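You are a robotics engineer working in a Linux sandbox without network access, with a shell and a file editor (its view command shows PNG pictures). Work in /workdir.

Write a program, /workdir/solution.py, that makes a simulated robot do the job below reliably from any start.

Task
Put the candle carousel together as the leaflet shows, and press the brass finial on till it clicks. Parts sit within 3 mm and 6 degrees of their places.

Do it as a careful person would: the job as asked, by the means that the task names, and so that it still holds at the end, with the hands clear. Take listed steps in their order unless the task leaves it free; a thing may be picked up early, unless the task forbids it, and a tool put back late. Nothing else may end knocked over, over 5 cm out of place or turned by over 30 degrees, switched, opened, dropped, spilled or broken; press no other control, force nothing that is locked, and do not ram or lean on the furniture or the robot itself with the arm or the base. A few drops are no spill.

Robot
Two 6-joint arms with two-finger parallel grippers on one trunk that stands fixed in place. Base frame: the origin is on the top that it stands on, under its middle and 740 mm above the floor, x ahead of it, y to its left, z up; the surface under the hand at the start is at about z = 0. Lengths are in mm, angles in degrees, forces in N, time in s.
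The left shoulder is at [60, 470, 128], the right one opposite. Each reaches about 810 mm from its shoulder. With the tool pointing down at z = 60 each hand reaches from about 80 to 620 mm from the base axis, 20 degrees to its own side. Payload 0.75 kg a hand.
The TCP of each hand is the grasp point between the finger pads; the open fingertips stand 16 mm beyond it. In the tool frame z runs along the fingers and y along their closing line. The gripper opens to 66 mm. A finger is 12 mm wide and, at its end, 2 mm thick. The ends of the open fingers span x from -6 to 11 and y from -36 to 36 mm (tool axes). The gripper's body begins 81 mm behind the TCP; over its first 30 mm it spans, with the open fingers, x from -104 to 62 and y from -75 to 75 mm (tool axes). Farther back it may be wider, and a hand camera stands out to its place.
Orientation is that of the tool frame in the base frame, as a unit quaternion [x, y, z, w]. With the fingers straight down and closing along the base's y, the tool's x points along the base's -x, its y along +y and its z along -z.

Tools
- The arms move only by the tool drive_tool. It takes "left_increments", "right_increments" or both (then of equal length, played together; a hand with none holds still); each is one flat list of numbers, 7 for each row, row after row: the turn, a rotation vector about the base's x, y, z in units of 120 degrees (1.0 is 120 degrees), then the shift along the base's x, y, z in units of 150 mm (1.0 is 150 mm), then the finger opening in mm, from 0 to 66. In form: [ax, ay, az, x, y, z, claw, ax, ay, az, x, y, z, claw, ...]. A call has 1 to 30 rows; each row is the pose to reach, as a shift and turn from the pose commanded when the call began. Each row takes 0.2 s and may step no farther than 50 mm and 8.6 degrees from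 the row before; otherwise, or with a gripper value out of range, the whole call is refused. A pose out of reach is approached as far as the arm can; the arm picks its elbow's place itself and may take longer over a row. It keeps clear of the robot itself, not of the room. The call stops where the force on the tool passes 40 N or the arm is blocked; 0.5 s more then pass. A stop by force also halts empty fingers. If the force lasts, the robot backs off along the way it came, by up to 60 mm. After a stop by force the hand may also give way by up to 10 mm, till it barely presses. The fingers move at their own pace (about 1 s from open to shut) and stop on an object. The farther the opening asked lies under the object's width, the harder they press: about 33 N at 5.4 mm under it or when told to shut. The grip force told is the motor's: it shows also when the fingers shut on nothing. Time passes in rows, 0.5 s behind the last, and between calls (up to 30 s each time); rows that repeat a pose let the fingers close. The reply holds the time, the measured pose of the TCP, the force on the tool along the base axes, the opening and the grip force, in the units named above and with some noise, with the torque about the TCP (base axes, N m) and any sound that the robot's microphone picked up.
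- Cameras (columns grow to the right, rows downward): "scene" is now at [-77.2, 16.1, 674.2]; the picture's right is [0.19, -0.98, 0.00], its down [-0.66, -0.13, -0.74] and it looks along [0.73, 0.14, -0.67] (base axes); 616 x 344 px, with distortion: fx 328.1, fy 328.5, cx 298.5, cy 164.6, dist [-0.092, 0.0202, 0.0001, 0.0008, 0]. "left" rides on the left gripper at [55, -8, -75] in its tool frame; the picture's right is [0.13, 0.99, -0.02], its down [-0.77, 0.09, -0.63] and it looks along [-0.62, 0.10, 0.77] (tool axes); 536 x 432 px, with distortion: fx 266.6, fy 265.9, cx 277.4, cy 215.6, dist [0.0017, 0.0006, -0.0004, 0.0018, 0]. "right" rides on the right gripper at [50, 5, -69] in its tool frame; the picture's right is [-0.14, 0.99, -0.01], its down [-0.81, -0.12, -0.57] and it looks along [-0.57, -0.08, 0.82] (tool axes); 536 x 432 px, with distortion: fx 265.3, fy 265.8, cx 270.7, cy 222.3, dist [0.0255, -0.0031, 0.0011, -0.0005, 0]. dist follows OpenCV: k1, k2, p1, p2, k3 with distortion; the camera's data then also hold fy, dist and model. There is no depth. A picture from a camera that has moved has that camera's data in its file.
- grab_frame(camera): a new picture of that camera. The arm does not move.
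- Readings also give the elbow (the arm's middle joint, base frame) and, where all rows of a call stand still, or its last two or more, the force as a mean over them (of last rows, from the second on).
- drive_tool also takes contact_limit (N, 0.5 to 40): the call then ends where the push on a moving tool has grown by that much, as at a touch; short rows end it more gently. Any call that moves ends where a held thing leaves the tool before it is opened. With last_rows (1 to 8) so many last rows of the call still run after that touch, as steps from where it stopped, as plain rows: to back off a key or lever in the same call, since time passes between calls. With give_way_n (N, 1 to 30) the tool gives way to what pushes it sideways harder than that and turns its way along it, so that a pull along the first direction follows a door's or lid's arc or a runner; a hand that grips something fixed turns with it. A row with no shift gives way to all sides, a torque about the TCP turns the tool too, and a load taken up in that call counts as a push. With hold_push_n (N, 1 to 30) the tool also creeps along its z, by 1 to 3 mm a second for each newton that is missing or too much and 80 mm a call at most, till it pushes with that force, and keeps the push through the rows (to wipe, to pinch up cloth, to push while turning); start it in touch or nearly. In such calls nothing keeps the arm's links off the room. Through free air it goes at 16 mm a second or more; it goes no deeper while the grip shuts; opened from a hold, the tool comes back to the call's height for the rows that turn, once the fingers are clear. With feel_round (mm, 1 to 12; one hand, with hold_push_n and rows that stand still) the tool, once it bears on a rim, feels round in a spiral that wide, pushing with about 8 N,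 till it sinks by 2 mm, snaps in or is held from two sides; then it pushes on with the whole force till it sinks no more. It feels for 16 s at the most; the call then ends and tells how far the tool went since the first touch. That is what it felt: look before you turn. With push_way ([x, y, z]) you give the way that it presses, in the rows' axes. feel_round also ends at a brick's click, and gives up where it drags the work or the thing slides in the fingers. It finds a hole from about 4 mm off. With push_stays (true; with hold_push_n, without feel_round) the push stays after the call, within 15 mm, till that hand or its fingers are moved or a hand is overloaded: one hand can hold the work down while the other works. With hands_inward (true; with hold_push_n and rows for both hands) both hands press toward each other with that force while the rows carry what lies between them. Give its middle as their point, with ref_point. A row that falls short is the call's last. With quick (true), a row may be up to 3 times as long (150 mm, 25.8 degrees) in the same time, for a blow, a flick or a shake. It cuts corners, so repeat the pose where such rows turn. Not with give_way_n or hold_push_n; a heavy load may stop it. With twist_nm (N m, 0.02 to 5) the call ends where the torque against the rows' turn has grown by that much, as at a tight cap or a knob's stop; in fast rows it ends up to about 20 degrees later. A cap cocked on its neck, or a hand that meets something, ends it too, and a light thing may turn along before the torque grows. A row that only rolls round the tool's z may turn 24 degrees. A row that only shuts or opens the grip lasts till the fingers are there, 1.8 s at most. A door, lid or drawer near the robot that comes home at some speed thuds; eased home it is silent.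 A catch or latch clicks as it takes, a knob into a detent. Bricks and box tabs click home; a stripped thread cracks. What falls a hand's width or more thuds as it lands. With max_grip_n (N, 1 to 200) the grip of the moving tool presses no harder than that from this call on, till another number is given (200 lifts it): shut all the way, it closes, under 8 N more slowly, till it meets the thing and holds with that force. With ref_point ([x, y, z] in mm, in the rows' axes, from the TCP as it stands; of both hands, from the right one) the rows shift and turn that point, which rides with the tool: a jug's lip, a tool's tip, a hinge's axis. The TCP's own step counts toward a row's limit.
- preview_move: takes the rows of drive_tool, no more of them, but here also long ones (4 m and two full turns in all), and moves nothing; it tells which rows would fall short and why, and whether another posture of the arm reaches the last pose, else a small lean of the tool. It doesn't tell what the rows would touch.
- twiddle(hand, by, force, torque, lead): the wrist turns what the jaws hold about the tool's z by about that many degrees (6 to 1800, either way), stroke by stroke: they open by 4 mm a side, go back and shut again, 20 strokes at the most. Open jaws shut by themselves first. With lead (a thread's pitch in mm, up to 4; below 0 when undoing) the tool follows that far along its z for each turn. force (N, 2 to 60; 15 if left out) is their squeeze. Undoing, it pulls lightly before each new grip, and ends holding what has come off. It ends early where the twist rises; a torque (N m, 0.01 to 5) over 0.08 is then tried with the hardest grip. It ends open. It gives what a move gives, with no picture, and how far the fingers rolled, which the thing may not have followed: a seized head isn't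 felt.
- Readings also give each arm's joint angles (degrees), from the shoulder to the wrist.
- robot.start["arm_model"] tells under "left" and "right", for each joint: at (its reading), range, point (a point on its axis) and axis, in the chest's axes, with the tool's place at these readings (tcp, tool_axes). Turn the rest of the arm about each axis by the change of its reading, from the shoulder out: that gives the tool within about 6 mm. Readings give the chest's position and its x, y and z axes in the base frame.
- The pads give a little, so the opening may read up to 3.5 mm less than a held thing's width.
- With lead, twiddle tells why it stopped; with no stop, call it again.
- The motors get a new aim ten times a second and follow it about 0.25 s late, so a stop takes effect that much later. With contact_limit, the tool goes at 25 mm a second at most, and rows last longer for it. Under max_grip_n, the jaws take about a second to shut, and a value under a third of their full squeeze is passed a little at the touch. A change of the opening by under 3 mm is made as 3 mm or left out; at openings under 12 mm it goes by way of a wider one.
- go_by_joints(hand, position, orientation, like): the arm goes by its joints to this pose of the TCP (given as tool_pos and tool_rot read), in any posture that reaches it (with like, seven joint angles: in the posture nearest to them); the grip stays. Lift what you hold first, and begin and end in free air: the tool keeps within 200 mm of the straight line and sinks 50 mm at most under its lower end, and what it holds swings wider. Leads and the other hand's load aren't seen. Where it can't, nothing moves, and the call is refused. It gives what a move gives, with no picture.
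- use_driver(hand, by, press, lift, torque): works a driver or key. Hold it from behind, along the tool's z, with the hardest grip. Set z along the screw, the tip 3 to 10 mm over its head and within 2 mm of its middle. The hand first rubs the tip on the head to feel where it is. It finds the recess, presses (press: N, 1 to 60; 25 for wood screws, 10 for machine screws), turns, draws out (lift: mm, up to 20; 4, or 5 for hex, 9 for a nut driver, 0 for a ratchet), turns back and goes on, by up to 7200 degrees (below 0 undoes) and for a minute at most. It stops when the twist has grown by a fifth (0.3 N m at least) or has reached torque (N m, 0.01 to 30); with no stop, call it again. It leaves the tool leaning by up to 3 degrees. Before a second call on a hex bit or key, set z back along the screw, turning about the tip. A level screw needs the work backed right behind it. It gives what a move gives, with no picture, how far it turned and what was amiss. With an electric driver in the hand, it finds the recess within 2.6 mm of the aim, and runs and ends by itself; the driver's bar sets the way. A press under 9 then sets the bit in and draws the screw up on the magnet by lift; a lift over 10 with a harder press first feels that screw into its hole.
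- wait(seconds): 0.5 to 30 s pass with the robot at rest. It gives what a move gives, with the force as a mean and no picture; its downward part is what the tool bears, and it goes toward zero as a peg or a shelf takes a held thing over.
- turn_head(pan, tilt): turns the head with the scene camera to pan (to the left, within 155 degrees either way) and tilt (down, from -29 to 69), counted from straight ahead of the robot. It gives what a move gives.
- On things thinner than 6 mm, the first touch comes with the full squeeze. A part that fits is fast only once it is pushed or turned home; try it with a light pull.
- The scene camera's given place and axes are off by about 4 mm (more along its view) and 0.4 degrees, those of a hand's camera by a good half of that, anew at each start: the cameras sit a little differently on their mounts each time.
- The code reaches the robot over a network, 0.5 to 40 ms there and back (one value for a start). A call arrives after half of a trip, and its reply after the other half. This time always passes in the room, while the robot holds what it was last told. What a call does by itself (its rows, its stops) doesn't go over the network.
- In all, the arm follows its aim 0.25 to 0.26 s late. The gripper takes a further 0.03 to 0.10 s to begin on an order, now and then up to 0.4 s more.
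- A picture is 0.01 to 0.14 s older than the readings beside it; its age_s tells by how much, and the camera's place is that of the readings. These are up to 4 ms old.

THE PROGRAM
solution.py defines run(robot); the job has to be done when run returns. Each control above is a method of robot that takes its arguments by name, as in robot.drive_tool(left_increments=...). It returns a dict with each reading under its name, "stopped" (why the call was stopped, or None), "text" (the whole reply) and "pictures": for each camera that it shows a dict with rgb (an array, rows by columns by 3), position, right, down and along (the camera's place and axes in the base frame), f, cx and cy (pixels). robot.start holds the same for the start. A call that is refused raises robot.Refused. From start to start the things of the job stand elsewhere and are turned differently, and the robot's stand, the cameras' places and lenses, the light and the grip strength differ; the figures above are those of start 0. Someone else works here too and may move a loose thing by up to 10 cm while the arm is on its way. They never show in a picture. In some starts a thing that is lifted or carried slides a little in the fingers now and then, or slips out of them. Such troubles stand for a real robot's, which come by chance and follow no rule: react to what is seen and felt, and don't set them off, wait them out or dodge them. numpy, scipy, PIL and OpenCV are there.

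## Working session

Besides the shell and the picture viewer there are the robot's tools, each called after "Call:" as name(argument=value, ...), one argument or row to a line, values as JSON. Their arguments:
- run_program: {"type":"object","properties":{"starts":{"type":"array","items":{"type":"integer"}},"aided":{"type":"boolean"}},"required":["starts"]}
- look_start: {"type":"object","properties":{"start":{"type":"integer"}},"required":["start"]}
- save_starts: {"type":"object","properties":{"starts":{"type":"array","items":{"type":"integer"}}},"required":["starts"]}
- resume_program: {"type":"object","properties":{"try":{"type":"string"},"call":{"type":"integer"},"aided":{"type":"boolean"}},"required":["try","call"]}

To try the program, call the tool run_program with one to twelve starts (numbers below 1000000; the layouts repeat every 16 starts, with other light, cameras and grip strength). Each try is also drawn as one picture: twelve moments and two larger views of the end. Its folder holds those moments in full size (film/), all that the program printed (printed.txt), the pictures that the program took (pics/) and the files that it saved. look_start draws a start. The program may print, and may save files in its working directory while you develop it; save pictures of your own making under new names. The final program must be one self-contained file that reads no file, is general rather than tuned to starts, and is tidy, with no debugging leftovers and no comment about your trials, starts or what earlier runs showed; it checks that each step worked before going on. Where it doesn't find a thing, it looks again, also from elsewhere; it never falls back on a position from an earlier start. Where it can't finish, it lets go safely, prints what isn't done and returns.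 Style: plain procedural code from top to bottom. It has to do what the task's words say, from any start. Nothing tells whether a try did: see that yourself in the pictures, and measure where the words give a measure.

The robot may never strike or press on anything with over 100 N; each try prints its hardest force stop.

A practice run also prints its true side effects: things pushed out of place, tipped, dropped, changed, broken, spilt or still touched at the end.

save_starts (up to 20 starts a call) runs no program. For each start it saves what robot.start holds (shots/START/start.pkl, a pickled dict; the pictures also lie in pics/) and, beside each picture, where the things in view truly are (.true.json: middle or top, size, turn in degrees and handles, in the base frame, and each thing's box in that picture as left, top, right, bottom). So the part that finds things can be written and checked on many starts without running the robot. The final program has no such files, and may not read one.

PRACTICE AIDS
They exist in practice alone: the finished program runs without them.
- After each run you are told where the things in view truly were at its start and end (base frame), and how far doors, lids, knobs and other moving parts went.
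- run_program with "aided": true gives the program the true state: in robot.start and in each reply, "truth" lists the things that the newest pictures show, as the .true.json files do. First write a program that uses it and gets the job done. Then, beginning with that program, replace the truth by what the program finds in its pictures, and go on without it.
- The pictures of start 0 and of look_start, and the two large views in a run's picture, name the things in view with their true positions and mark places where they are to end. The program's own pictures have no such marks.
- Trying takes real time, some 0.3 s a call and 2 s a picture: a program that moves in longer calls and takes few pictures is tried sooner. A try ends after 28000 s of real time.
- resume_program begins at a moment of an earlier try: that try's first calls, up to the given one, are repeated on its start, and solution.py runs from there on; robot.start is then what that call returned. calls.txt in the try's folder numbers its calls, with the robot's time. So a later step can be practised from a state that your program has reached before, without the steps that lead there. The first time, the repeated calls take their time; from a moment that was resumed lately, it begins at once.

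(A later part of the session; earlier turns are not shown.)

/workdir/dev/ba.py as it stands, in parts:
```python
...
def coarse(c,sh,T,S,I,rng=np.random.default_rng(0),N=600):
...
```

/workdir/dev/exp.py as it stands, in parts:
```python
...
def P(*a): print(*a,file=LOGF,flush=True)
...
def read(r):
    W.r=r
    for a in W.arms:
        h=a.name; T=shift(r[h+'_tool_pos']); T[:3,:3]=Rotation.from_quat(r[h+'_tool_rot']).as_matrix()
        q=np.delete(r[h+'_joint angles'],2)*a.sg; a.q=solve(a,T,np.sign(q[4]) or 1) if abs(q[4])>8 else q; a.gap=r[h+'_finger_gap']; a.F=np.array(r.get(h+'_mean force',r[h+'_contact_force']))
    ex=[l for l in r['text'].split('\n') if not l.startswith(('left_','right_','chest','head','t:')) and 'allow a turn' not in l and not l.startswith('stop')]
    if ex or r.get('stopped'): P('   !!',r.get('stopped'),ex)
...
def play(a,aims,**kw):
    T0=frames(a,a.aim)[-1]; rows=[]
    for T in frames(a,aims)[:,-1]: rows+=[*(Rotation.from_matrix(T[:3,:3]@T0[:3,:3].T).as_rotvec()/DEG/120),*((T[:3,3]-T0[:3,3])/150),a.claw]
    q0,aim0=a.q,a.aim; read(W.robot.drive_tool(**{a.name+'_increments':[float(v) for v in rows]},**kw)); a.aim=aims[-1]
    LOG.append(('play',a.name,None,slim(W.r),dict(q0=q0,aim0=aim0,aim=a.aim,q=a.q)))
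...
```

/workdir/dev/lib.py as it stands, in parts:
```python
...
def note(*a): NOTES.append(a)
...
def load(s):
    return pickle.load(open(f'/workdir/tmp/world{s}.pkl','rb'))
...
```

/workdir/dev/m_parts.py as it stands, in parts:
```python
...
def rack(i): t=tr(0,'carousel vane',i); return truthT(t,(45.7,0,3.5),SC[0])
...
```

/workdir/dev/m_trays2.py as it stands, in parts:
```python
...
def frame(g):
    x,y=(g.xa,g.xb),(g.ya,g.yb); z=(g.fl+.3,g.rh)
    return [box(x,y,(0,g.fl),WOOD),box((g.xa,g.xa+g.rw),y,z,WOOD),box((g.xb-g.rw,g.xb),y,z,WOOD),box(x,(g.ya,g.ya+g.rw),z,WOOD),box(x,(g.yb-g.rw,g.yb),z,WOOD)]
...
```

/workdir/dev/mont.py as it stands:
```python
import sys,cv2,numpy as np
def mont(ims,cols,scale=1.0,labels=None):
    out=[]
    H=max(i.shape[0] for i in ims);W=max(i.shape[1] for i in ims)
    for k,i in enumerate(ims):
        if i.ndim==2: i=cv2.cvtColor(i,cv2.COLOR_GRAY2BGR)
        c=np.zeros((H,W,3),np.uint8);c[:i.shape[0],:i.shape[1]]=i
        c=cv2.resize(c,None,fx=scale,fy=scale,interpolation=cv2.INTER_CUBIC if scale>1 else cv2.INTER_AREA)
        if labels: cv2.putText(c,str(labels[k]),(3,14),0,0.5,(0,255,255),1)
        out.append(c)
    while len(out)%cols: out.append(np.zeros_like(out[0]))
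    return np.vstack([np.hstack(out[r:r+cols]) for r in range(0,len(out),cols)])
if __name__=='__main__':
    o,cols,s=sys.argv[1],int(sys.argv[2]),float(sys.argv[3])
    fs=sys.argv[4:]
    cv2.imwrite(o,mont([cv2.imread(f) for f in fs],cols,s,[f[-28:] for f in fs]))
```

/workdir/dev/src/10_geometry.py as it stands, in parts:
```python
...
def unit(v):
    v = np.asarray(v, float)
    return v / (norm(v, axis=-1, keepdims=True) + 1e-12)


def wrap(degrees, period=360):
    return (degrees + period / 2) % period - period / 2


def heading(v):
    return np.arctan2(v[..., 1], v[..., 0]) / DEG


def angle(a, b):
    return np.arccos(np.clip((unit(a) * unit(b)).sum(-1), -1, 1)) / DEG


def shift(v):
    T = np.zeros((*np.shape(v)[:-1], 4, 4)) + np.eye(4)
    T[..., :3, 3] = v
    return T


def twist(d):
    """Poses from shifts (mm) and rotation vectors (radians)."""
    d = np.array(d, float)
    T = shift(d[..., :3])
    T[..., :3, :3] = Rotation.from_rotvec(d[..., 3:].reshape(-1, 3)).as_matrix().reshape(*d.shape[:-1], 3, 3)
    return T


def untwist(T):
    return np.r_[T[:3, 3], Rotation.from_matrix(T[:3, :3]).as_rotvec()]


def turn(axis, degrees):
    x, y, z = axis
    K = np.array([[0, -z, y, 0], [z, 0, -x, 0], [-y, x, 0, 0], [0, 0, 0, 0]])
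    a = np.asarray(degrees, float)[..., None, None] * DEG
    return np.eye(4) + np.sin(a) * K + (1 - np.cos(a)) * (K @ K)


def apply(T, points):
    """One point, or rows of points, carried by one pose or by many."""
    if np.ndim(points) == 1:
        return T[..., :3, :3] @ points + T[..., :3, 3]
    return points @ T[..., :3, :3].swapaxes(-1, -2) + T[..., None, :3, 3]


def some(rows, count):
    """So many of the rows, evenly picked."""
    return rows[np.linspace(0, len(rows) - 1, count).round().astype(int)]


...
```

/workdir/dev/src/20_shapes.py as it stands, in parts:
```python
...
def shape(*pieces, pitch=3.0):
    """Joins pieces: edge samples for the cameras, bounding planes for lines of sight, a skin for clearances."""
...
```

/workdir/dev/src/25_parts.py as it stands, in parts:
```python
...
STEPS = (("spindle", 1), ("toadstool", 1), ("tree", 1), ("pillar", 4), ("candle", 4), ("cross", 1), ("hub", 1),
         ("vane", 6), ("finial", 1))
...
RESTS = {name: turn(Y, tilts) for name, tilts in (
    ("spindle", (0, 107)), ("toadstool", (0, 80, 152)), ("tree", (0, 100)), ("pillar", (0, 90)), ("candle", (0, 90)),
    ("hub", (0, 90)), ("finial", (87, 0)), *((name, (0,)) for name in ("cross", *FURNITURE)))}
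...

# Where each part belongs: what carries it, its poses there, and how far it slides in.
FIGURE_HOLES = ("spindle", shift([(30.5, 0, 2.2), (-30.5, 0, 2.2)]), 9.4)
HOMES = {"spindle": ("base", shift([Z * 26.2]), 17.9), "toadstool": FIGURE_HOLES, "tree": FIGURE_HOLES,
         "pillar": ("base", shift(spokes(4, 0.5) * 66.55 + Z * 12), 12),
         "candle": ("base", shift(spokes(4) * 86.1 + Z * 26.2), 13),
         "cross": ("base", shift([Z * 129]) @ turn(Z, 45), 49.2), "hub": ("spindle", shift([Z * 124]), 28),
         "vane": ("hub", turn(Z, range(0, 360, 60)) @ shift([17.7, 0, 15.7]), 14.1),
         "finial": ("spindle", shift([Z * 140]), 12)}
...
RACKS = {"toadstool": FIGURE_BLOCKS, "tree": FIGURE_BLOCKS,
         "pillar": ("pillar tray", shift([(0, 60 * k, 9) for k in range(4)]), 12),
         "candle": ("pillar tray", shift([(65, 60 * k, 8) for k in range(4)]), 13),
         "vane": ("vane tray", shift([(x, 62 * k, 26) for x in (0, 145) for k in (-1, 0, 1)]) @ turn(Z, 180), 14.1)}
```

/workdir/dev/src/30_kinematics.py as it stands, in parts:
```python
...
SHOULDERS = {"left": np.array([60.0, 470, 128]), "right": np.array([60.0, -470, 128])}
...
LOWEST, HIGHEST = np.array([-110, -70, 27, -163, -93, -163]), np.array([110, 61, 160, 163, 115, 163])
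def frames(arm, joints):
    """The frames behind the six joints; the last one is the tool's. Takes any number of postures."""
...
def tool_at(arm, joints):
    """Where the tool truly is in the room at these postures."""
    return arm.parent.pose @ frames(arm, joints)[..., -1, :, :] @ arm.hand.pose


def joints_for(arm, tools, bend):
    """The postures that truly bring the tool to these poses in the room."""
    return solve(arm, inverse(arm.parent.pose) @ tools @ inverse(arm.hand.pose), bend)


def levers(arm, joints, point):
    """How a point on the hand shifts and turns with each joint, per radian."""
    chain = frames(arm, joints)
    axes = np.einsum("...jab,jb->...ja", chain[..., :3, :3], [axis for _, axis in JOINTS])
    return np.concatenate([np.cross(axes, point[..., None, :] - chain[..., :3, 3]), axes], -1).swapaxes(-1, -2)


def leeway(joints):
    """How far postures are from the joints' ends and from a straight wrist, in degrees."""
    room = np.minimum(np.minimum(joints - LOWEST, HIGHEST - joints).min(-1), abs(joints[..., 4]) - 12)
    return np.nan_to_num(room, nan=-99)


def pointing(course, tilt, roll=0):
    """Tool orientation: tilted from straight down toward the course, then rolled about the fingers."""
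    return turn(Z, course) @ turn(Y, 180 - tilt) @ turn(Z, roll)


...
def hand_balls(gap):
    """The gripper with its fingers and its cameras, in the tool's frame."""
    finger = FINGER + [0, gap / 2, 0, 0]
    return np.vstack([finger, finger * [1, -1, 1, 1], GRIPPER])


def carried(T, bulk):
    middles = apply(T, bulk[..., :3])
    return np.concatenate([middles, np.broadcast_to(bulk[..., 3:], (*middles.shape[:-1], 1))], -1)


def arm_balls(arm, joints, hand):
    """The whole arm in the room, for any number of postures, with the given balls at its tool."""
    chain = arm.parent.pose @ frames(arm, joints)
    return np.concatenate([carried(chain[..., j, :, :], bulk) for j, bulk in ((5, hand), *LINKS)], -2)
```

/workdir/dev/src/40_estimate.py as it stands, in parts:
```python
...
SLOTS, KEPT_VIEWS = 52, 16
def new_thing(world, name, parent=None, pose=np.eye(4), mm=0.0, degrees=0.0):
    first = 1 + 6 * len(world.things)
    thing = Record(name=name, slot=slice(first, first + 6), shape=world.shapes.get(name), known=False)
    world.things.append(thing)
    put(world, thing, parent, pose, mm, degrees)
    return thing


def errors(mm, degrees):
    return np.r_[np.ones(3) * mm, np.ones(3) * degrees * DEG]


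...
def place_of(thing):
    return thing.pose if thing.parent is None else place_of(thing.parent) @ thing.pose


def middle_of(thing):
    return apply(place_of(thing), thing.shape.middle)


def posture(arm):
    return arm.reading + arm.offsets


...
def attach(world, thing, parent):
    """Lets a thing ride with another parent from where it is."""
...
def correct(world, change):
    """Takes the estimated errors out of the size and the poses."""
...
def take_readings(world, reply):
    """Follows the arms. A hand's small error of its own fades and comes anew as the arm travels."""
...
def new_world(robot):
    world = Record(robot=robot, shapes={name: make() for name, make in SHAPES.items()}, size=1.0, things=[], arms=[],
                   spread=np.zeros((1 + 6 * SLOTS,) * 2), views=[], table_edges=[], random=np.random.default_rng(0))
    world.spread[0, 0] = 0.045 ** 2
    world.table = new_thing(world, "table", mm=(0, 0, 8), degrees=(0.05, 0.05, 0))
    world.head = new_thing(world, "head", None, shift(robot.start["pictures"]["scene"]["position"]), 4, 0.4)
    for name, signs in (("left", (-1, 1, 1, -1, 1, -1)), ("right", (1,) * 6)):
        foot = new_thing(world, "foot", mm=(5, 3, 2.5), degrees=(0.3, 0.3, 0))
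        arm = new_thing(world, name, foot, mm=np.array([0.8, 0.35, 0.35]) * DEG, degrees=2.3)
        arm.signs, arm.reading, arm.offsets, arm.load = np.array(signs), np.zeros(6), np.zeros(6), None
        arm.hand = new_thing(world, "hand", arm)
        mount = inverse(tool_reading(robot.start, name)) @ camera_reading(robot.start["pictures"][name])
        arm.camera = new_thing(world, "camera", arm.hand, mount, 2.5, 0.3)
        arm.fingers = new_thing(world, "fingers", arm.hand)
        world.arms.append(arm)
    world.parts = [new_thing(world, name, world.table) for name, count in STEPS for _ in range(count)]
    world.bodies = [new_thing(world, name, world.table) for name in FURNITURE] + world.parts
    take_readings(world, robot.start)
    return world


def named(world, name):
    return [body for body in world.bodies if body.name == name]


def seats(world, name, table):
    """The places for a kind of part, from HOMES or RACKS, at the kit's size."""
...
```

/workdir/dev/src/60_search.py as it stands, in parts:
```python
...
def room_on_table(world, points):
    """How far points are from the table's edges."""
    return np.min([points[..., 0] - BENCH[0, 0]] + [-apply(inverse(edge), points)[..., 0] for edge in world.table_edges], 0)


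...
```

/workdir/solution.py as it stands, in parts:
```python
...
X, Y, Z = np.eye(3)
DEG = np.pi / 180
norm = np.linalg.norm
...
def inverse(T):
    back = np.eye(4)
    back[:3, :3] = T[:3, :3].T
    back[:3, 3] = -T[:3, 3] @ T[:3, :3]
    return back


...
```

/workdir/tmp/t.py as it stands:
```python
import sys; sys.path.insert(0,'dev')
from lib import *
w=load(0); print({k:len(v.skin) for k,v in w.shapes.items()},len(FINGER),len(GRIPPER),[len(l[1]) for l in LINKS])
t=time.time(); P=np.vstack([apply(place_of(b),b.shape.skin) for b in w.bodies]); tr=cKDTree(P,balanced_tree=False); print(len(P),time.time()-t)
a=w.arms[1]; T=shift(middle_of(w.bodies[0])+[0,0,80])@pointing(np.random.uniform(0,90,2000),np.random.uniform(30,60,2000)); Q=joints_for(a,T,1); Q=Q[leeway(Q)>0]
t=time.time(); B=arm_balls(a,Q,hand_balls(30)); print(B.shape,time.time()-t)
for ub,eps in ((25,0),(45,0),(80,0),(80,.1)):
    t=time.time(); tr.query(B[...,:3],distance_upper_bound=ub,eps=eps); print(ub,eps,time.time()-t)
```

```bash
cd /workdir; cat >> tmp/t.py <<'EOF'
print()
def thin(P,p): 
    c=(P/p).round().astype(int); return P[np.unique(c@[1,2000,4000000],return_index=True)[1]]
for bal in (True,False):
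  for leaf in (16,48):
    t=time.time(); fine=cKDTree(P,leaf,balanced_tree=bal); coarse=cKDTree(thin(P,8),leaf,balanced_tree=bal); t1=time.time()-t
    for cap in (12,35):
        t=time.time(); r=B[...,3]
        for lo,hi,tt in ((0,6,fine),(6,14,coarse),(14,46,coarse)):
            m=(r>lo)&(r<=hi); tt.query(B[m][:,:3],distance_upper_bound=hi+cap)
        print(bal,leaf,cap,coarse.n,round(t1,3),round(time.time()-t,2))
EOF
sed -i 's/^for ub,eps in .*/for ub,eps in ():/' tmp/t.py; python3 tmp/t.py
```

```text
{'base': 20475, 'pillar tray': 14061, 'vane tray': 14551, 'leaflet': 2930, 'spindle': 2811, 'toadstool': 737, 'tree': 662, 'pillar': 1023, 'candle': 336, 'cross': 2320, 'hub': 830, 'vane': 814, 'finial': 533, 'fingers': 130} 59 53 [7, 9]
70230 0.011134624481201172
(1899, 187, 4) 0.021961212158203125

True 16 12 11262 0.02 0.49
True 16 35 11262 0.02 1.72
True 48 12 11262 0.016 0.49
True 48 35 11262 0.016 1.46
False 16 12 11262 0.013 0.5
False 16 35 11262 0.013 1.54
False 48 12 11262 0.011 0.39
False 48 35 11262 0.011 1.0
```

```bash
cd /workdir; cat > dev/src/70_room.py <<'EOF'
# ---------------------------------------------------------------- keeping clear of things

ROOMY = 32  # the clearance that quick moves need
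FIST = np.array([(0, 0, -20, 45), (0, 35, -85, 45), (0, -35, -85, 45), (-65, 0, -120, 50), (0, 0, -160, 45)])


class Trouble(Exception):
    """A step did not go as planned."""


def partner(world, arm):
    return world.arms[arm is world.arms[0]]


def thinned(points, pitch):
    return points[np.unique((points / pitch).round() @ [1, 1e3, 1e6], return_index=True)[1]]


def part_balls(part):
    return np.insert(thinned(part.shape.skin, 10), 3, 1, 1)


def bulk_of(arm):
    """The hand and what it holds, as balls in the tool's frame."""
    return np.vstack([hand_balls(arm.gap)] + ([carried(arm.load.pose, part_balls(arm.load))] if arm.load else []))


def surroundings(world, but=(), floor=0):
    """The things that stand about. The other arm counts in the postures that are put into room.company."""
    skipped = [*but, *(arm.load for arm in world.arms)]
    points = np.vstack([-1000 * Z] + [apply(place_of(body), body.shape.skin) for body in world.bodies
                                      if body.known and body not in skipped])
    fine, coarse = (cKDTree(cloud, 48, balanced_tree=False) for cloud in (points, thinned(points, 7)))
    return Record(world=world, fine=fine, coarse=coarse, floor=place_of(world.table)[2, 3] + floor, company=[])


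def gaps(room, bulk, enough):
    """How far each ball is from the table and the things on it."""
    radii = bulk[..., 3]
    distances = bulk[..., 2] - room.floor
    for small, large, tree in ((0, 6, room.fine), (6, 14, room.coarse), (14, 50, room.coarse)):
        group = (radii > small) & (radii <= large)
        distances[group] = np.minimum(distances[group], tree.query(bulk[group][:, :3], distance_upper_bound=large + enough)[0])
    return np.minimum(distances - radii, enough)


def clearance(room, arm, joints, bulk):
    """How far an arm is from everything, up to ROOMY, for any number of postures."""
    result, valid = np.full(joints.shape[:-1], -99.0), np.isfinite(joints).all(-1)
    result[valid] = gaps(room, arm_balls(arm, joints[valid], bulk), ROOMY).min(-1)
    ours = arm_balls(arm, joints[valid], FIST)[:, :, None]
    for other in room.company:
        theirs = arm_balls(partner(room.world, arm), other, FIST)
        apart = norm(ours[..., :3] - theirs[:, :3], axis=-1) - ours[..., 3] - theirs[:, 3]
        result[valid] = np.minimum(result[valid], apart.min((1, 2)) - 15)
    return result


def bend_of(joints):
    return 1 if joints[4] > 0 else -1


def way_out(room, arm, joints, bulk):
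    """The best straight way from a posture into the open: where it ends, and its tightest spot."""
    tool, lengths = tool_at(arm, joints), np.arange(7, 170, 7)
    back, home = -tool[:3, 2], unit((SHOULDERS[arm.name] - tool[:3, 3]) * [1, 1, 0])
    ways = unit([Z, Z + back, back, back * [1, 1, 0.3], 2 * Z + home, Z + home])
    paths = joints_for(arm, shift(ways[:, None] * lengths[:, None]) @ tool, bend_of(joints))
    smooth = abs(np.diff(paths, axis=1, prepend=np.broadcast_to(joints, (len(ways), 1, 6)))).max(2) < 15
    paths[~(smooth & (leeway(paths) > min(0, leeway(joints) - 1)))] = np.nan
    free = clearance(room, arm, paths, bulk)
    tightest = np.minimum.accumulate(free, axis=1)
    merits = 25 * np.tanh(tightest / 6) + np.minimum(tightest, 14) + 0.6 * free - 0.03 * lengths
    best = np.unravel_index(merits.argmax(), merits.shape)
    return Record(joints=paths[best], tightest=tightest[best], free=free[best])


def route(room, arm, start, goal, bulk):
    """Postures to pass on the way from one posture to another, with the arm raised as far as needed."""
    def tightest(a, b):
        return clearance(room, arm, np.linspace(a, b, int(abs(b - a) @ [0.5, 0.5, 0.4, 0.15, 0.2, 0.1]) + 2), bulk).min()

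    wanted = min(tightest(start, start), tightest(goal, goal)) - 3
    best, stops = tightest(start, goal), [goal]
    for height in np.linspace(8, 60, 90):
        if best >= wanted:
            break
        shares = np.sort(np.clip(room.world.random.uniform(-0.5, 1.5, (room.world.random.integers(1, 3), 6)), 0, 1), 0)
        raised = start + (goal - start) * shares
        raised[:, 1:3] -= room.world.random.uniform((0.2, -0.7), (1, 0.7), (len(raised), 2)) * height
        tried = [*np.clip(raised, LOWEST + 3, HIGHEST - 3), goal]
        free = min(tightest(a, b) for a, b in zip([start] + tried, tried))
        if free > best and leeway(np.array(tried[:-1])).min() > -6:
            best, stops = free, tried
    if best < min(12, wanted):
        raise Trouble(f"the {arm.name} arm has no free way")
    return stops


EOF
cat > dev/src/75_motion.py <<'EOF'
# ---------------------------------------------------------------- moving the arms
# Friction gives each joint some play: it follows its aim only once that leads by enough. Both the middle and the
# width of the play grow with the weight that the joint bears. Figures are in degrees and N m, one for each joint.

WEIGHTS = ((1, (20, 0, 200), 7.8), (2, (0, 0, 150), 7.4), (5, (-9, 0, -111), 8.3))  # link, where on it, N
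SAG = np.array([0, 0.147, 0.11, 0.7, 0.2, 0])
PLAY, PLAY_BY_WEIGHT = np.array([0.15, 0.3, 0.5, 0.25, 0.25, 0.22]), np.array([0, 0.1, 0, 0, 0, 0])
DROOP = np.array([0, 0.32, 0, 0, 0, 0])
SCATTER = np.array([0.07, 0.11, 0.15, 0.15, 0.16, 0.14])
STIFFNESS = np.array([2.5, 6, 6.5, 1.2, 3.7, 0.2])


def lag(arm, joints, sides):
    """How far the joints stand from their aims after moving up (side 1) or down (-1), or in the middle of their play (0)."""
    chain = frames(arm, joints)
    torques = sum(-weight / 1000 * levers(arm, joints, apply(chain[..., j, :, :], np.array(at)))[..., 2, :] * (np.arange(6) <= j)
                  for j, at, weight in WEIGHTS)
    learnt = arm.lags[0] * (1 - sides) / 2 + arm.lags[1] * (1 + sides) / 2
    return DROOP + SAG * torques - sides * (PLAY + PLAY_BY_WEIGHT * abs(torques)) + learnt


def aim_for(arm, joints, sides):
    return joints - arm.offsets - lag(arm, joints, sides)


def command(world, arm, control, aim, **arguments):
    """Calls the robot, and keeps track of the arm's aim and of its load."""
    try:
        reply = control(**arguments)
    except world.robot.Refused as refusal:
        raise Trouble(f"the {arm.name} arm refused a move: {refusal}") from refusal
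    take_readings(world, reply)
    halted = reply["stopped"] or "commanded pose is now" in reply["text"]
    arm.aim = arm.reading if halted else aim
    world.clicks += "click" in reply["text"].lower()
    if arm.load and arm.claw == 0 and arm.gap < arm.held_gap / 3:
        lost, arm.load = arm.load, None
        forget(world, lost)
        raise Trouble(f"the {lost.name} slipped out of the fingers")
    if halted:
        raise Trouble(f"the {arm.name} arm stopped short: {reply['stopped']}")


def swing(world, arm, joints):
    """A quick move through open space."""
    aim = aim_for(arm, joints, np.sign(joints - posture(arm)))
    tool = frames(arm, aim)[-1]
    command(world, arm, world.robot.go_by_joints, aim, hand=arm.name, position=tool[:3, 3].tolist(),
            orientation=Rotation.from_matrix(tool[:3, :3]).as_quat().tolist(), like=np.insert(aim * arm.signs, 2, 0).tolist())
    note("swing", arm.name, joints.round(), "err", posture(arm) - joints)  # DEV


def drive(world, arm, aims, **options):
    """Plays the aims as rows; long steps are cut up."""
    tools = frames(arm, [arm.aim, *aims])[:, -1]
    strides = [max(norm(d[:3]) / 45, norm(d[3:]) / DEG / 8) for d in map(untwist, inverse(tools[:-1]) @ tools[1:])]
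    aims = np.vstack([np.linspace(a, b, int(stride) + 2)[1:] for a, b, stride in zip([arm.aim, *aims], aims, strides)])
    for batch in np.array_split(aims, (len(aims) + 29) // 30):
        start, tools = frames(arm, arm.aim)[-1], frames(arm, batch)[:, -1]
        turns = Rotation.from_matrix(tools[:, :3, :3] @ start[:3, :3].T).as_rotvec(degrees=True)
        rows = np.c_[turns / 120, (tools[:, :3, 3] - start[:3, 3]) / 150, np.full(len(batch), arm.claw)]
        command(world, arm, world.robot.drive_tool, batch[-1], **{arm.name + "_increments": rows.round(7).ravel().tolist()}, **options)


def set_claw(world, arm, opening, **options):
    arm.claw = float(min(opening, 66))
    drive(world, arm, [arm.aim] * 2, **options)


def follow(world, arm, path, freely=True):
    """Leads the joints along postures; those that are to stay rest in the middle of their play. Free moves teach the lags."""
    start = posture(arm)
    path = np.vstack([start, path])
    sides = np.sign(np.diff(path, axis=0)) * (np.ptp(path, axis=0) > 0.02)
    aims = aim_for(arm, path[1:], sides)
    drive(world, arm, [aim_for(arm, start, 0.7 * sides[0]), *aims, aims[-1]])
    note("motion", arm.name, start, path[-1], posture(arm), sides[-1], arm.reading - arm.aim, len(path), freely)  # DEV
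    if freely:
        stuck = (posture(arm) - start) * sides[-1] < 0.03
        surprise = np.clip(posture(arm) - path[-1] - 0.1 * stuck * sides[-1], -0.5, 0.5)
        arm.lags += 0.25 * surprise * (sides[-1] == [[-1], [1]])


def glide(world, arm, goal, pace=8, freely=True):
    """Moves the tool straight to a pose, by so many millimetres a row."""
    tool = place_of(arm.hand)
    way = untwist(inverse(tool) @ goal)
    rows = int(max(norm(way[:3]), norm(way[3:]) * 150) / pace) + 1
    path = joints_for(arm, tool @ twist(np.linspace(0 * way, way, rows + 1)[1:]), bend_of(posture(arm)))
    if leeway(path).min() < -5 or abs(np.diff([posture(arm), *path], axis=0)).max() > 30:
        raise Trouble(f"a pose is out of the {arm.name} arm's reach")
    follow(world, arm, path, freely)
    note("glide", arm.name, (goal[:3, 3] - tool[:3, 3]).round(), "err", place_of(arm.hand)[:3, 3] - goal[:3, 3], "F", world.reply[arm.name + "_contact_force"])  # DEV


def line_up(world, arm, goal, tip, within):
    """Brings a point that rides with the tool closely to its place, each time with the few joints that serve best."""
    weights = 1 / errors((within, within, 1.5), 1.0)
    for count in range(14):
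        tool = place_of(arm.hand)
        miss = np.r_[apply(goal, tip) - apply(tool, tip), untwist(goal @ inverse(tool))[3:]] * weights
        if max(norm(miss[:2]), abs(miss[2]), norm(miss[3:])) < 1:
            break
        J = weights[:, None] * levers(arm, posture(arm), apply(tool, tip)) * DEG
        choices = np.array(list(product((0, 1), repeat=6))[1:])
        steps = np.linalg.pinv(J * choices[:, None]) @ miss
        costs = ((steps @ J.T - miss) ** 2).sum(1) + 0.3 * choices @ ((J * SCATTER) ** 2).sum(0)
        follow(world, arm, posture(arm) + steps[costs.argmin()])
    note("line_up", count, miss[:3] / weights[:3])  # DEV


def press(world, arm, point, force):
    """Leans on what is under the point with about that force, by giving each joint its share of it."""
    torques = force @ levers(arm, posture(arm), point)[:3] / 1000
    follow(world, arm, posture(arm) + np.outer((0.5, 1), torques / STIFFNESS), freely=False)


def back_out(world, arm):
    """Leaves a tight spot on a straight way."""
    room = surroundings(world)
    if clearance(room, arm, posture(arm)[None], bulk_of(arm))[0] < ROOMY - 8:
        room.company = [posture(partner(world, arm))]
        way = way_out(room, arm, posture(arm), bulk_of(arm))
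        if np.isfinite(way.joints).all():
            glide(world, arm, tool_at(arm, way.joints))


def travel(world, arm, joints, floor=0):
    """Goes to a posture in the open, round whatever is in the way."""
    if abs(joints - posture(arm)).max() > 0.5:
        back_out(world, arm)
        room = surroundings(world, floor=floor)
        room.company = [posture(partner(world, arm))]
        for stop in route(room, arm, posture(arm), joints, bulk_of(arm)):
            swing(world, arm, stop)


def park(world, arm):
    travel(world, arm, np.array([0, -35, 128, 0, 72, 0.0]))


EOF
cat > dev/src/85_plans.py <<'EOF'
# ---------------------------------------------------------------- planning how to take a part and where to put it

# For each part: its width between the pads, the turns that leave it alike, and the spots (x, z) to take it by, the best first.
ROUND = range(0, 360, 12)
HOLDS = {"spindle": (9.6, (0, 90, 180, 270), ((0, 70), (0, 100))), "toadstool": (27.8, ROUND, ((0, 38.6),)),
         "tree": (26, ROUND, ((0, 21.5), (0, 37))), "pillar": (17.6, ROUND, ((0, 64.5), (0, 113))),
         "candle": (14.1, ROUND, ((0, 42), (0, 56))), "cross": (22, (0, 90, 180, 270), ((30, 5), (46, 5))),
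         "hub": (53, ROUND, ((0, 10),)), "vane": (11.4, (0,), ((14, 6.5), (28, 6.5), (42, 6.5))),
         "finial": (21.4, ROUND, ((0, 25.6),))}
PAD = np.array([3, 0, 8.5])  # the spot between the fingers that holds a part, in the tool's frame


def width_of(world, name):
    return HOLDS[name][0] * world.size


def grips(world, name):
    """The ways to hold a part: the tool's poses in the part's frame, and what each is held against."""
    spots = np.insert(HOLDS[name][2], 1, 0, 1) * world.size
    spot, course, tilt, roll = np.array(list(product(
        range(len(spots)), range(0, 90, 15) if name == "spindle" else (0,) if HOLDS[name][1] is ROUND else (0, 180),
        range(0, 130, 6), (0, 180)))).T
    tools = shift(spots[spot]) @ pointing(course, tilt, roll) @ shift(-PAD)
    hand = hand_balls(width_of(world, name))
    hand = carried(tools, hand[hand[:, 2] < -20])
    free = (cKDTree(world.shapes[name].skin).query(hand[..., :3])[0] - hand[..., 3]).min(1)
    costs = 0.5 * spot + 0.6 * (roll > 0) + (np.maximum(0, tilt - 40) / 25) ** 2 + np.exp(-free / 2)
    return Record(tools=tools[free > 0.5], costs=costs[free > 0.5])


def stations(room, arm, tools, opening, lift):
    """How awkward it is to stand at each of the tool poses and to rise from there, and the postures for it."""
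    low, high = (np.stack([joints_for(arm, shift(Z * z) @ tools, bend) for bend in (1, -1)]) for z in (0, lift))
    ease = np.minimum(leeway(low), leeway(high))
    costs = 4 * np.exp(-ease / 3) + (low[..., 3] / 130) ** 2 + (abs(high - low).max(-1) / 30) ** 2
    costs = np.where(ease > 1, costs, np.inf)
    low, high = (np.where((costs[0] <= costs[1])[..., None], *joints) for joints in (low, high))
    costs = costs.min(0)
    for joints in (low, high):
        valid = np.isfinite(costs)
        bulk = arm_balls(arm, joints[valid], hand_balls(min(66, opening)))
        free = gaps(room, bulk, 14)
        crowding = (bulk[..., 3] / 8 * (np.exp(-free / 4) - np.exp(-14 / 4))).sum(1)
        costs[valid] += np.where(free.min(1) > 0, crowding, np.inf)
    return costs, low


def best_stations(world, room, arm, name, poses, tools, lift):
    """For each grip, the best way to stand at any one of the poses: its cost, the part's pose and the posture."""
    poses = (np.reshape(poses, (-1, 1, 4, 4)) @ turn(Z, HOLDS[name][1])).reshape(-1, 4, 4)
    costs, joints = stations(room, arm, poses[:, None] @ tools, width_of(world, name) + 12, lift)
    best = costs.argmin(0), np.arange(len(tools))
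    return Record(costs=costs[best], poses=poses[best[0]], joints=joints[best])


def seat_pose(seat):
    return place_of(seat.carrier) @ seat.pose


def free_seats(world, name, table):
    """The seats in which, as far as is known, nothing stands."""
    taken = np.array([place_of(part)[:3, 3] for part in world.parts if part.known and part.parent.name != "hand"])
    return [seat for seat in seats(world, name, table) if norm(taken - seat_pose(seat)[:3, 3], axis=1).min() > 4]


def remoteness(world, name, pose):
    """Pillars and candles fill the seats that are farthest from their tray first."""
    return norm(pose[:2, 3] - place_of(named(world, "pillar tray")[0])[:2, 3] + 200 * X[:2]) * (name in ("pillar", "candle"))


def plan_pick(world, name):
    """Chooses a part, an arm and a grip that serves both where the part is and in a free seat.

    A pillar or candle may go on from a seat to a farther one. If no grip serves, any grip does, even a skew one,
    and the part is then laid down in a better way."""
    held, homes, options = grips(world, name), free_seats(world, name, HOMES), []
    parts = [part for part in named(world, name) if part.known and (not part.seat or name in ("pillar", "candle"))]
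    for arm in world.arms:
        room = surroundings(world)
        goals = [best_stations(world, room, arm, name, seat_pose(seat), held.tools, seat.depth + 12) for seat in homes]
        for part in parts:
            pose, room = place_of(part), surroundings(world, [part])
            for skew in (0,) if part.seat or pose[2, 2] > 0.98 and name != "vane" else (0, -20, 20, -40, 40):
                spots = shift(apply(held.tools, PAD))
                tools = held.tools if skew == 0 else spots @ turn(pose[2, :3] if name == "vane" else X, skew) @ inverse(spots) @ held.tools
                pick = best_stations(world, room, arm, name, pose, tools, 25)
                onward = [np.full(len(tools), np.inf if part.seat else 40 + abs(skew) / 8)]
                for seat, goal in zip(homes, goals) if skew == 0 else ():
                    far = remoteness(world, name, seat_pose(seat))
                    if not part.seat or far > remoteness(world, name, pose) + 40:
                        onward.append(goal.costs - far / 20 + 4 * bool(part.seat))
                costs = pick.costs + held.costs + np.min(onward, 0) + part.setbacks * world.random.random(len(tools)) * 2
                options += [Record(cost=costs[i], part=part, arm=arm, joints=pick.joints[i],
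                                   grip=inverse(pose) @ pick.poses[i] @ tools[i], square=inverse(pose) @ pick.poses[i] @ held.tools[i])
                            for i in np.argsort(costs)[:3] if np.isfinite(costs[i])]
    room = surroundings(world)
    for option in sorted(options, key=lambda option: option.cost):
        for spare in (26, 18, 12):
            option.opening = min(66, width_of(world, name) + spare)
            hand = hand_balls(option.opening)
            option.gate = way_out(room, option.arm, option.joints, hand)
            free = clearance(surroundings(world, [option.part]), option.arm, option.joints[None], hand)[0]
            if min(free, option.gate.tightest) > (spare - 12) / 6 and option.gate.free > 15:
                return option
    raise Trouble(f"no grip reaches the {name}")


def resting_places(world, part):
    """Free spots on the table, as seats without depth, and the free seats in the part's rack."""
    rests = RESTS[part.name][STEADY[part.name]]
    rests = shift(np.outer(-apply(rests, part.shape.corners)[..., 2].min(1), Z)) @ rests
    spots = world.random.uniform((250, -560, 0), (680, 560, 0), (3000, 3))
    poses = shift(spots) @ turn(Z, world.random.uniform(0, 360, len(spots))) @ np.resize(rests, (len(spots), 4, 4))
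    points = apply(poses, some(part.shape.skin, 20))
    free = surroundings(world).coarse.query(apply(place_of(world.table), points), distance_upper_bound=30)[0].min(1) > 30
    poses = poses[free & (room_on_table(world, points).min(1) > 50)]
    return free_seats(world, part.name, RACKS) + [Record(carrier=world.table, pose=pose, depth=0) for pose in poses[:300]]


def plan_place(world, arm):
    """Chooses where the held part goes: home if the grip allows it, else to a place from which another grip does."""
    part, room, homes = arm.load, surroundings(world), free_seats(world, arm.load.name, HOMES)

    def option_for(seat):
        goal = best_stations(world, room, arm, part.name, seat_pose(seat), inverse(part.pose)[None], seat.depth + 12)
        return Record(cost=goal.costs[0], joints=goal.joints[0],
                      seat=Record(carrier=seat.carrier, depth=seat.depth, pose=inverse(place_of(seat.carrier)) @ goal.poses[0]))

    def first_open(options):
        for option in sorted(options, key=lambda option: option.cost):
            if np.isfinite(option.cost):
                hover = joints_for(arm, shift(Z * (option.seat.depth + 12)) @ tool_at(arm, option.joints), bend_of(option.joints))
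                option.gate = way_out(room, arm, hover, bulk_of(arm))
                if option.gate.tightest > 1 and option.gate.free > 15:
                    return option

    options = [option_for(seat) for seat in homes if part.misses < 3]
    for option in options:
        option.cost -= remoteness(world, part.name, seat_pose(option.seat)) / 20
    if option := first_open(options):
        return option
    held = grips(world, part.name)
    goals = [held.costs + np.min([best_stations(world, room, other, part.name, seat_pose(seat), held.tools, seat.depth + 12).costs
                                  for seat in homes], 0) for other in world.arms]
    options = sorted(map(option_for, resting_places(world, part)), key=lambda option: option.cost - 2 * bool(option.seat.depth))[:60]
    for option in options:
        option.cost += min((best_stations(world, room, other, part.name, seat_pose(option.seat), held.tools[best], 25).costs + costs[best]).min()
                           for other, costs in zip(world.arms, goals) for best in [np.argsort(costs)[:8]])
    if option := first_open(options):
        return option
    raise Trouble(f"there is no place for the {part.name}")


EOF
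python3 - <<'EOF'
p='/workdir/dev/src/25_parts.py'; s=open(p).read()
s=s.replace('''
# Where each part belongs''','''STEADY = {name: [1] if name in ("toadstool", "tree", "pillar") else [0, 1] if name in ("candle", "finial") else [0]
          for name in RESTS}  # the ones in which a part may be laid down

# Where each part belongs''')
open(p,'w').write(s)
p='/workdir/dev/src/40_estimate.py'; s=open(p).read()
s=s.replace("shape=world.shapes.get(name), known=False)","shape=world.shapes.get(name), known=False,\n                   seat=None, setbacks=0, misses=0)")
s=s.replace("views=[], table_edges=[], random","views=[], table_edges=[], clicks=0,\n                   random")
s=s.replace("""        arm.hand = new_thing(world, "hand", arm)
""","""        arm.lags, arm.claw = np.zeros((2, 6)), 66.0
        arm.hand = new_thing(world, "hand", arm)
""")
s=s.replace("""    take_readings(world, robot.start)
    return world
""","""    take_readings(world, robot.start)
    for arm in world.arms:
        arm.aim = arm.reading
    return world
""")
s=s.replace('''def named(world, name):''','''def forget(world, body):
    """Marks a thing as lost; its last known place is kept as a hint for the search."""
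    attach(world, body, world.table)
    body.known, body.seat = False, None


def named(world, name):''')
open(p,'w').write(s)
EOF
cat >> dev/lib.py <<'EOF'
def fresh(s):
    """planner test world from the old search results"""
    o=load(s); w=new_world(o.robot); correct(w,np.r_[o.size-1,np.zeros(6*SLOTS)]); w.table.pose=o.table.pose; w.table_edges=o.table_edges
    for b,c in zip(w.bodies,o.bodies):
        b.pose,b.known=c.pose,c.known
        if b.name=='vane' and b.pose[2,2]<0: b.pose=b.pose@shift(Z*5.7)@turn(X,180)@shift(-Z*5.7)
    if s in(2,12): w.bodies[1].pose=w.bodies[1].pose@shift(X*65*w.size)
    for b in w.parts:
        if b.name in('pillar','candle') and b.pose[2,2]<.9: b.known=False
    for b in w.parts:
        if not b.known:
            b.pose=inverse(w.table.pose)@seat_pose(free_seats(w,b.name,RACKS)[0]) if b.name in RACKS else shift([560,520,9])@turn(Z,170)@turn(Y,87); b.known=True
    for a in w.arms: a.reading=np.array([0,-35,128,0,72,0.]); a.pose=frames(a,posture(a))[-1]
    return w
EOF
cat > tmp/t_plan.py <<'EOF'
import sys; sys.path.insert(0,'dev')
from lib import *
from multiprocessing import Pool
def job(s):
    w=fresh(s); o=f'{s}:'; t0=time.time()
    for name,n in STEPS:
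        o+=f' |{name[:3]}'
        for it in range(n+5):
            if all(p.seat for p in named(w,name)): break
            if name=='vane' and any(p.seat for p in named(w,name)):
                hub=named(w,'hub')[0]; want=heading(SHOULDERS['left']-middle_of(hub)); d=[wrap(want-heading(seat_pose(x)[:3,0])) for x in free_seats(w,'vane',HOMES)]; hub.pose=hub.pose@turn(Z,min(d,key=abs))
            try:
                p=plan_pick(w,name); a=p.arm; part=p.part; a.reading=p.joints; a.pose=frames(a,p.joints)[-1]; a.load=part; a.gap=width_of(w,name); part.parent=a.hand; part.pose=inverse(p.grip); part.seat=None
                o+=f' {a.name[0]}{angle(p.grip[:3,2],-Z):.0f}'+('f' if p.grip[2,0]>0.01 else '')+(f'[{p.cost:.0f}]' if p.cost>6 else '')
                q=plan_place(w,a); part.parent=q.seat.carrier; part.pose=q.seat.pose
                if q.seat.carrier.name==HOMES[name][0]: part.seat=q.seat
                else: o+='>'+q.seat.carrier.name[:2]
                c=q.cost+remoteness(w,name,seat_pose(q.seat))/20*bool(part.seat)
                if c>3: o+=f'({c:.0f})'
                a.load=None
            except Trouble as e:
                o+=f' !!{e}'
                for a in w.arms:
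                    if a.load: a.load.known=False; a.load=None
                break
    return o+f' {time.time()-t0:.0f}s'
for r in Pool(2).imap(job,[int(a) for a in sys.argv[1:]] or [s for s in range(16) if s!=5]): print(r,flush=True)
EOF
timeout 550 python3 tmp/t_plan.py
```

```text
0: |spi r30 |toa l12 |tre l42 |pil r42 r42 r36 r30 |can r36 l18 r36 r18 r42(6) |cro r24 |hub l18 |van l12 l12 l12 l12 l12 !!no grip reaches the vane |fin l54 36s
1: |spi r30 |toa l30 |tre l60 |pil l48 r42 r36 r30 |can r24 l18 r24 r18 l30 l30 l30 l30 l30 |cro r24 |hub l24 |van l12 l12 l18 l24 l18 l30[41]>ta(4) l12 |fin l48 47s
2: |spi r30 |toa l36 |tre l42>va(6) l42>va(6) l42>va(6) l42>va(6) l42>va(6) l42>va(6) |pil r30 r12 r36 r30 |can r18 r18 r12 r18 |cro r12 |hub l42 |van l30 l30 l30 l36 l42 l36 |fin l48 45s
3: |spi r30 |toa l30 |tre l60>va l60>va l60>va l60>va l60>va l60>va |pil r42 r36 r30 r0 |can r24 r42 r18 r18 |cro r6 |hub l36 |van l30 l24 l24 l30 l7[54]>ta(6) l24 l24 |fin l60 53s
4: |spi r30 |toa l42 |tre l0[40] !!there is no place for the tree |pil r42 r12 r30 r0 |can r18 r18 r18 r18 |cro r24 |hub l48 |van l42 l36 l36 l36 r42[7] !!no grip reaches the vane |fin l54 35s
6: |spi r30 |toa l30 |tre l54 |pil r36 r36 r36 r30 |can r24 r12 l30 r12 r12 |cro r12 |hub l36 |van l24 l24 l24 l24 l24 !!no grip reaches the vane |fin l60 33s
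7: |spi r42 |toa l24 |tre l54 |pil l42 r48 r42 r36 |can l42 r42 r30 l24 r42 |cro r36 |hub l18 |van l12 l6 l6 l6 l6 l18 |fin l60[8] 35s
8: |spi r30 |toa l36 |tre l48>va l48>va l48>va l48>va l48>va l48>va |pil r24 r12 r30 r30 |can r18 r18 r12 r18 |cro r24 |hub l42f |van l36 l30 l30 l30 l30 !!no grip reaches the vane |fin l96f[51]>ta(8) l48 49s
9: |spi r36 |toa l24 |tre l24 |pil l36 r42 r36 r36 |can l42 l54 r24 r18 |cro r30 |hub l12 |van l0 l0 l0 l0 l6 l0 |fin l48 37s
10: |spi r30 |toa l48 |tre l12[40] !!there is no place for the tree |pil r36 r36 r36 r30 |can r54(4) r12 r24(5) r18 |cro r12 |hub l60 |van l48[8] l42 l42 l42 l12[41]>ta(12) l48[10] !!no grip reaches the vane |fin l60f[7] 31s
11: |spi r36 |toa l24 |tre l54 |pil l48 r36 r36 r30 |can l48 r24 r18 l24 r24 |cro r24 |hub l24 |van l12 l12 l12 l18 l24 l36[6] |fin l60[6] 36s
12: |spi r36 |toa l24 |tre l54 |pil l54 r36 r24 r30 |can r18 l18 r18 r18 l24 r18 |cro r18 |hub l24 |van l12 l12 l12 l36f l36f[12](5) !!no grip reaches the vane |fin !!no grip reaches the finial 41s
13: |spi r30 |toa l30 |tre l42(4) |pil r30 r30 r36 r30 |can r24 r12 r18 r42(6) |cro r12 |hub l36 |van l30 l24 l24 l24 l24 !!no grip reaches the vane |fin l36 33s
14: |spi r36 |toa l24 |tre l48 |pil l54 r36 r30 r30 |can r12 l12 r12 r12 l24 r12 |cro r36 |hub l24 |van l12 l12 l12 l12 l12 !!no grip reaches the vane |fin l48 44s
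15: |spi r36 |toa l24 |tre l42 |pil l54 r36 r30 r30 |can l60 r18 r42(5) r18 |cro r18 |hub l30 |van l18 l18 l18 l18 l18 l18 |fin l54 34s
```

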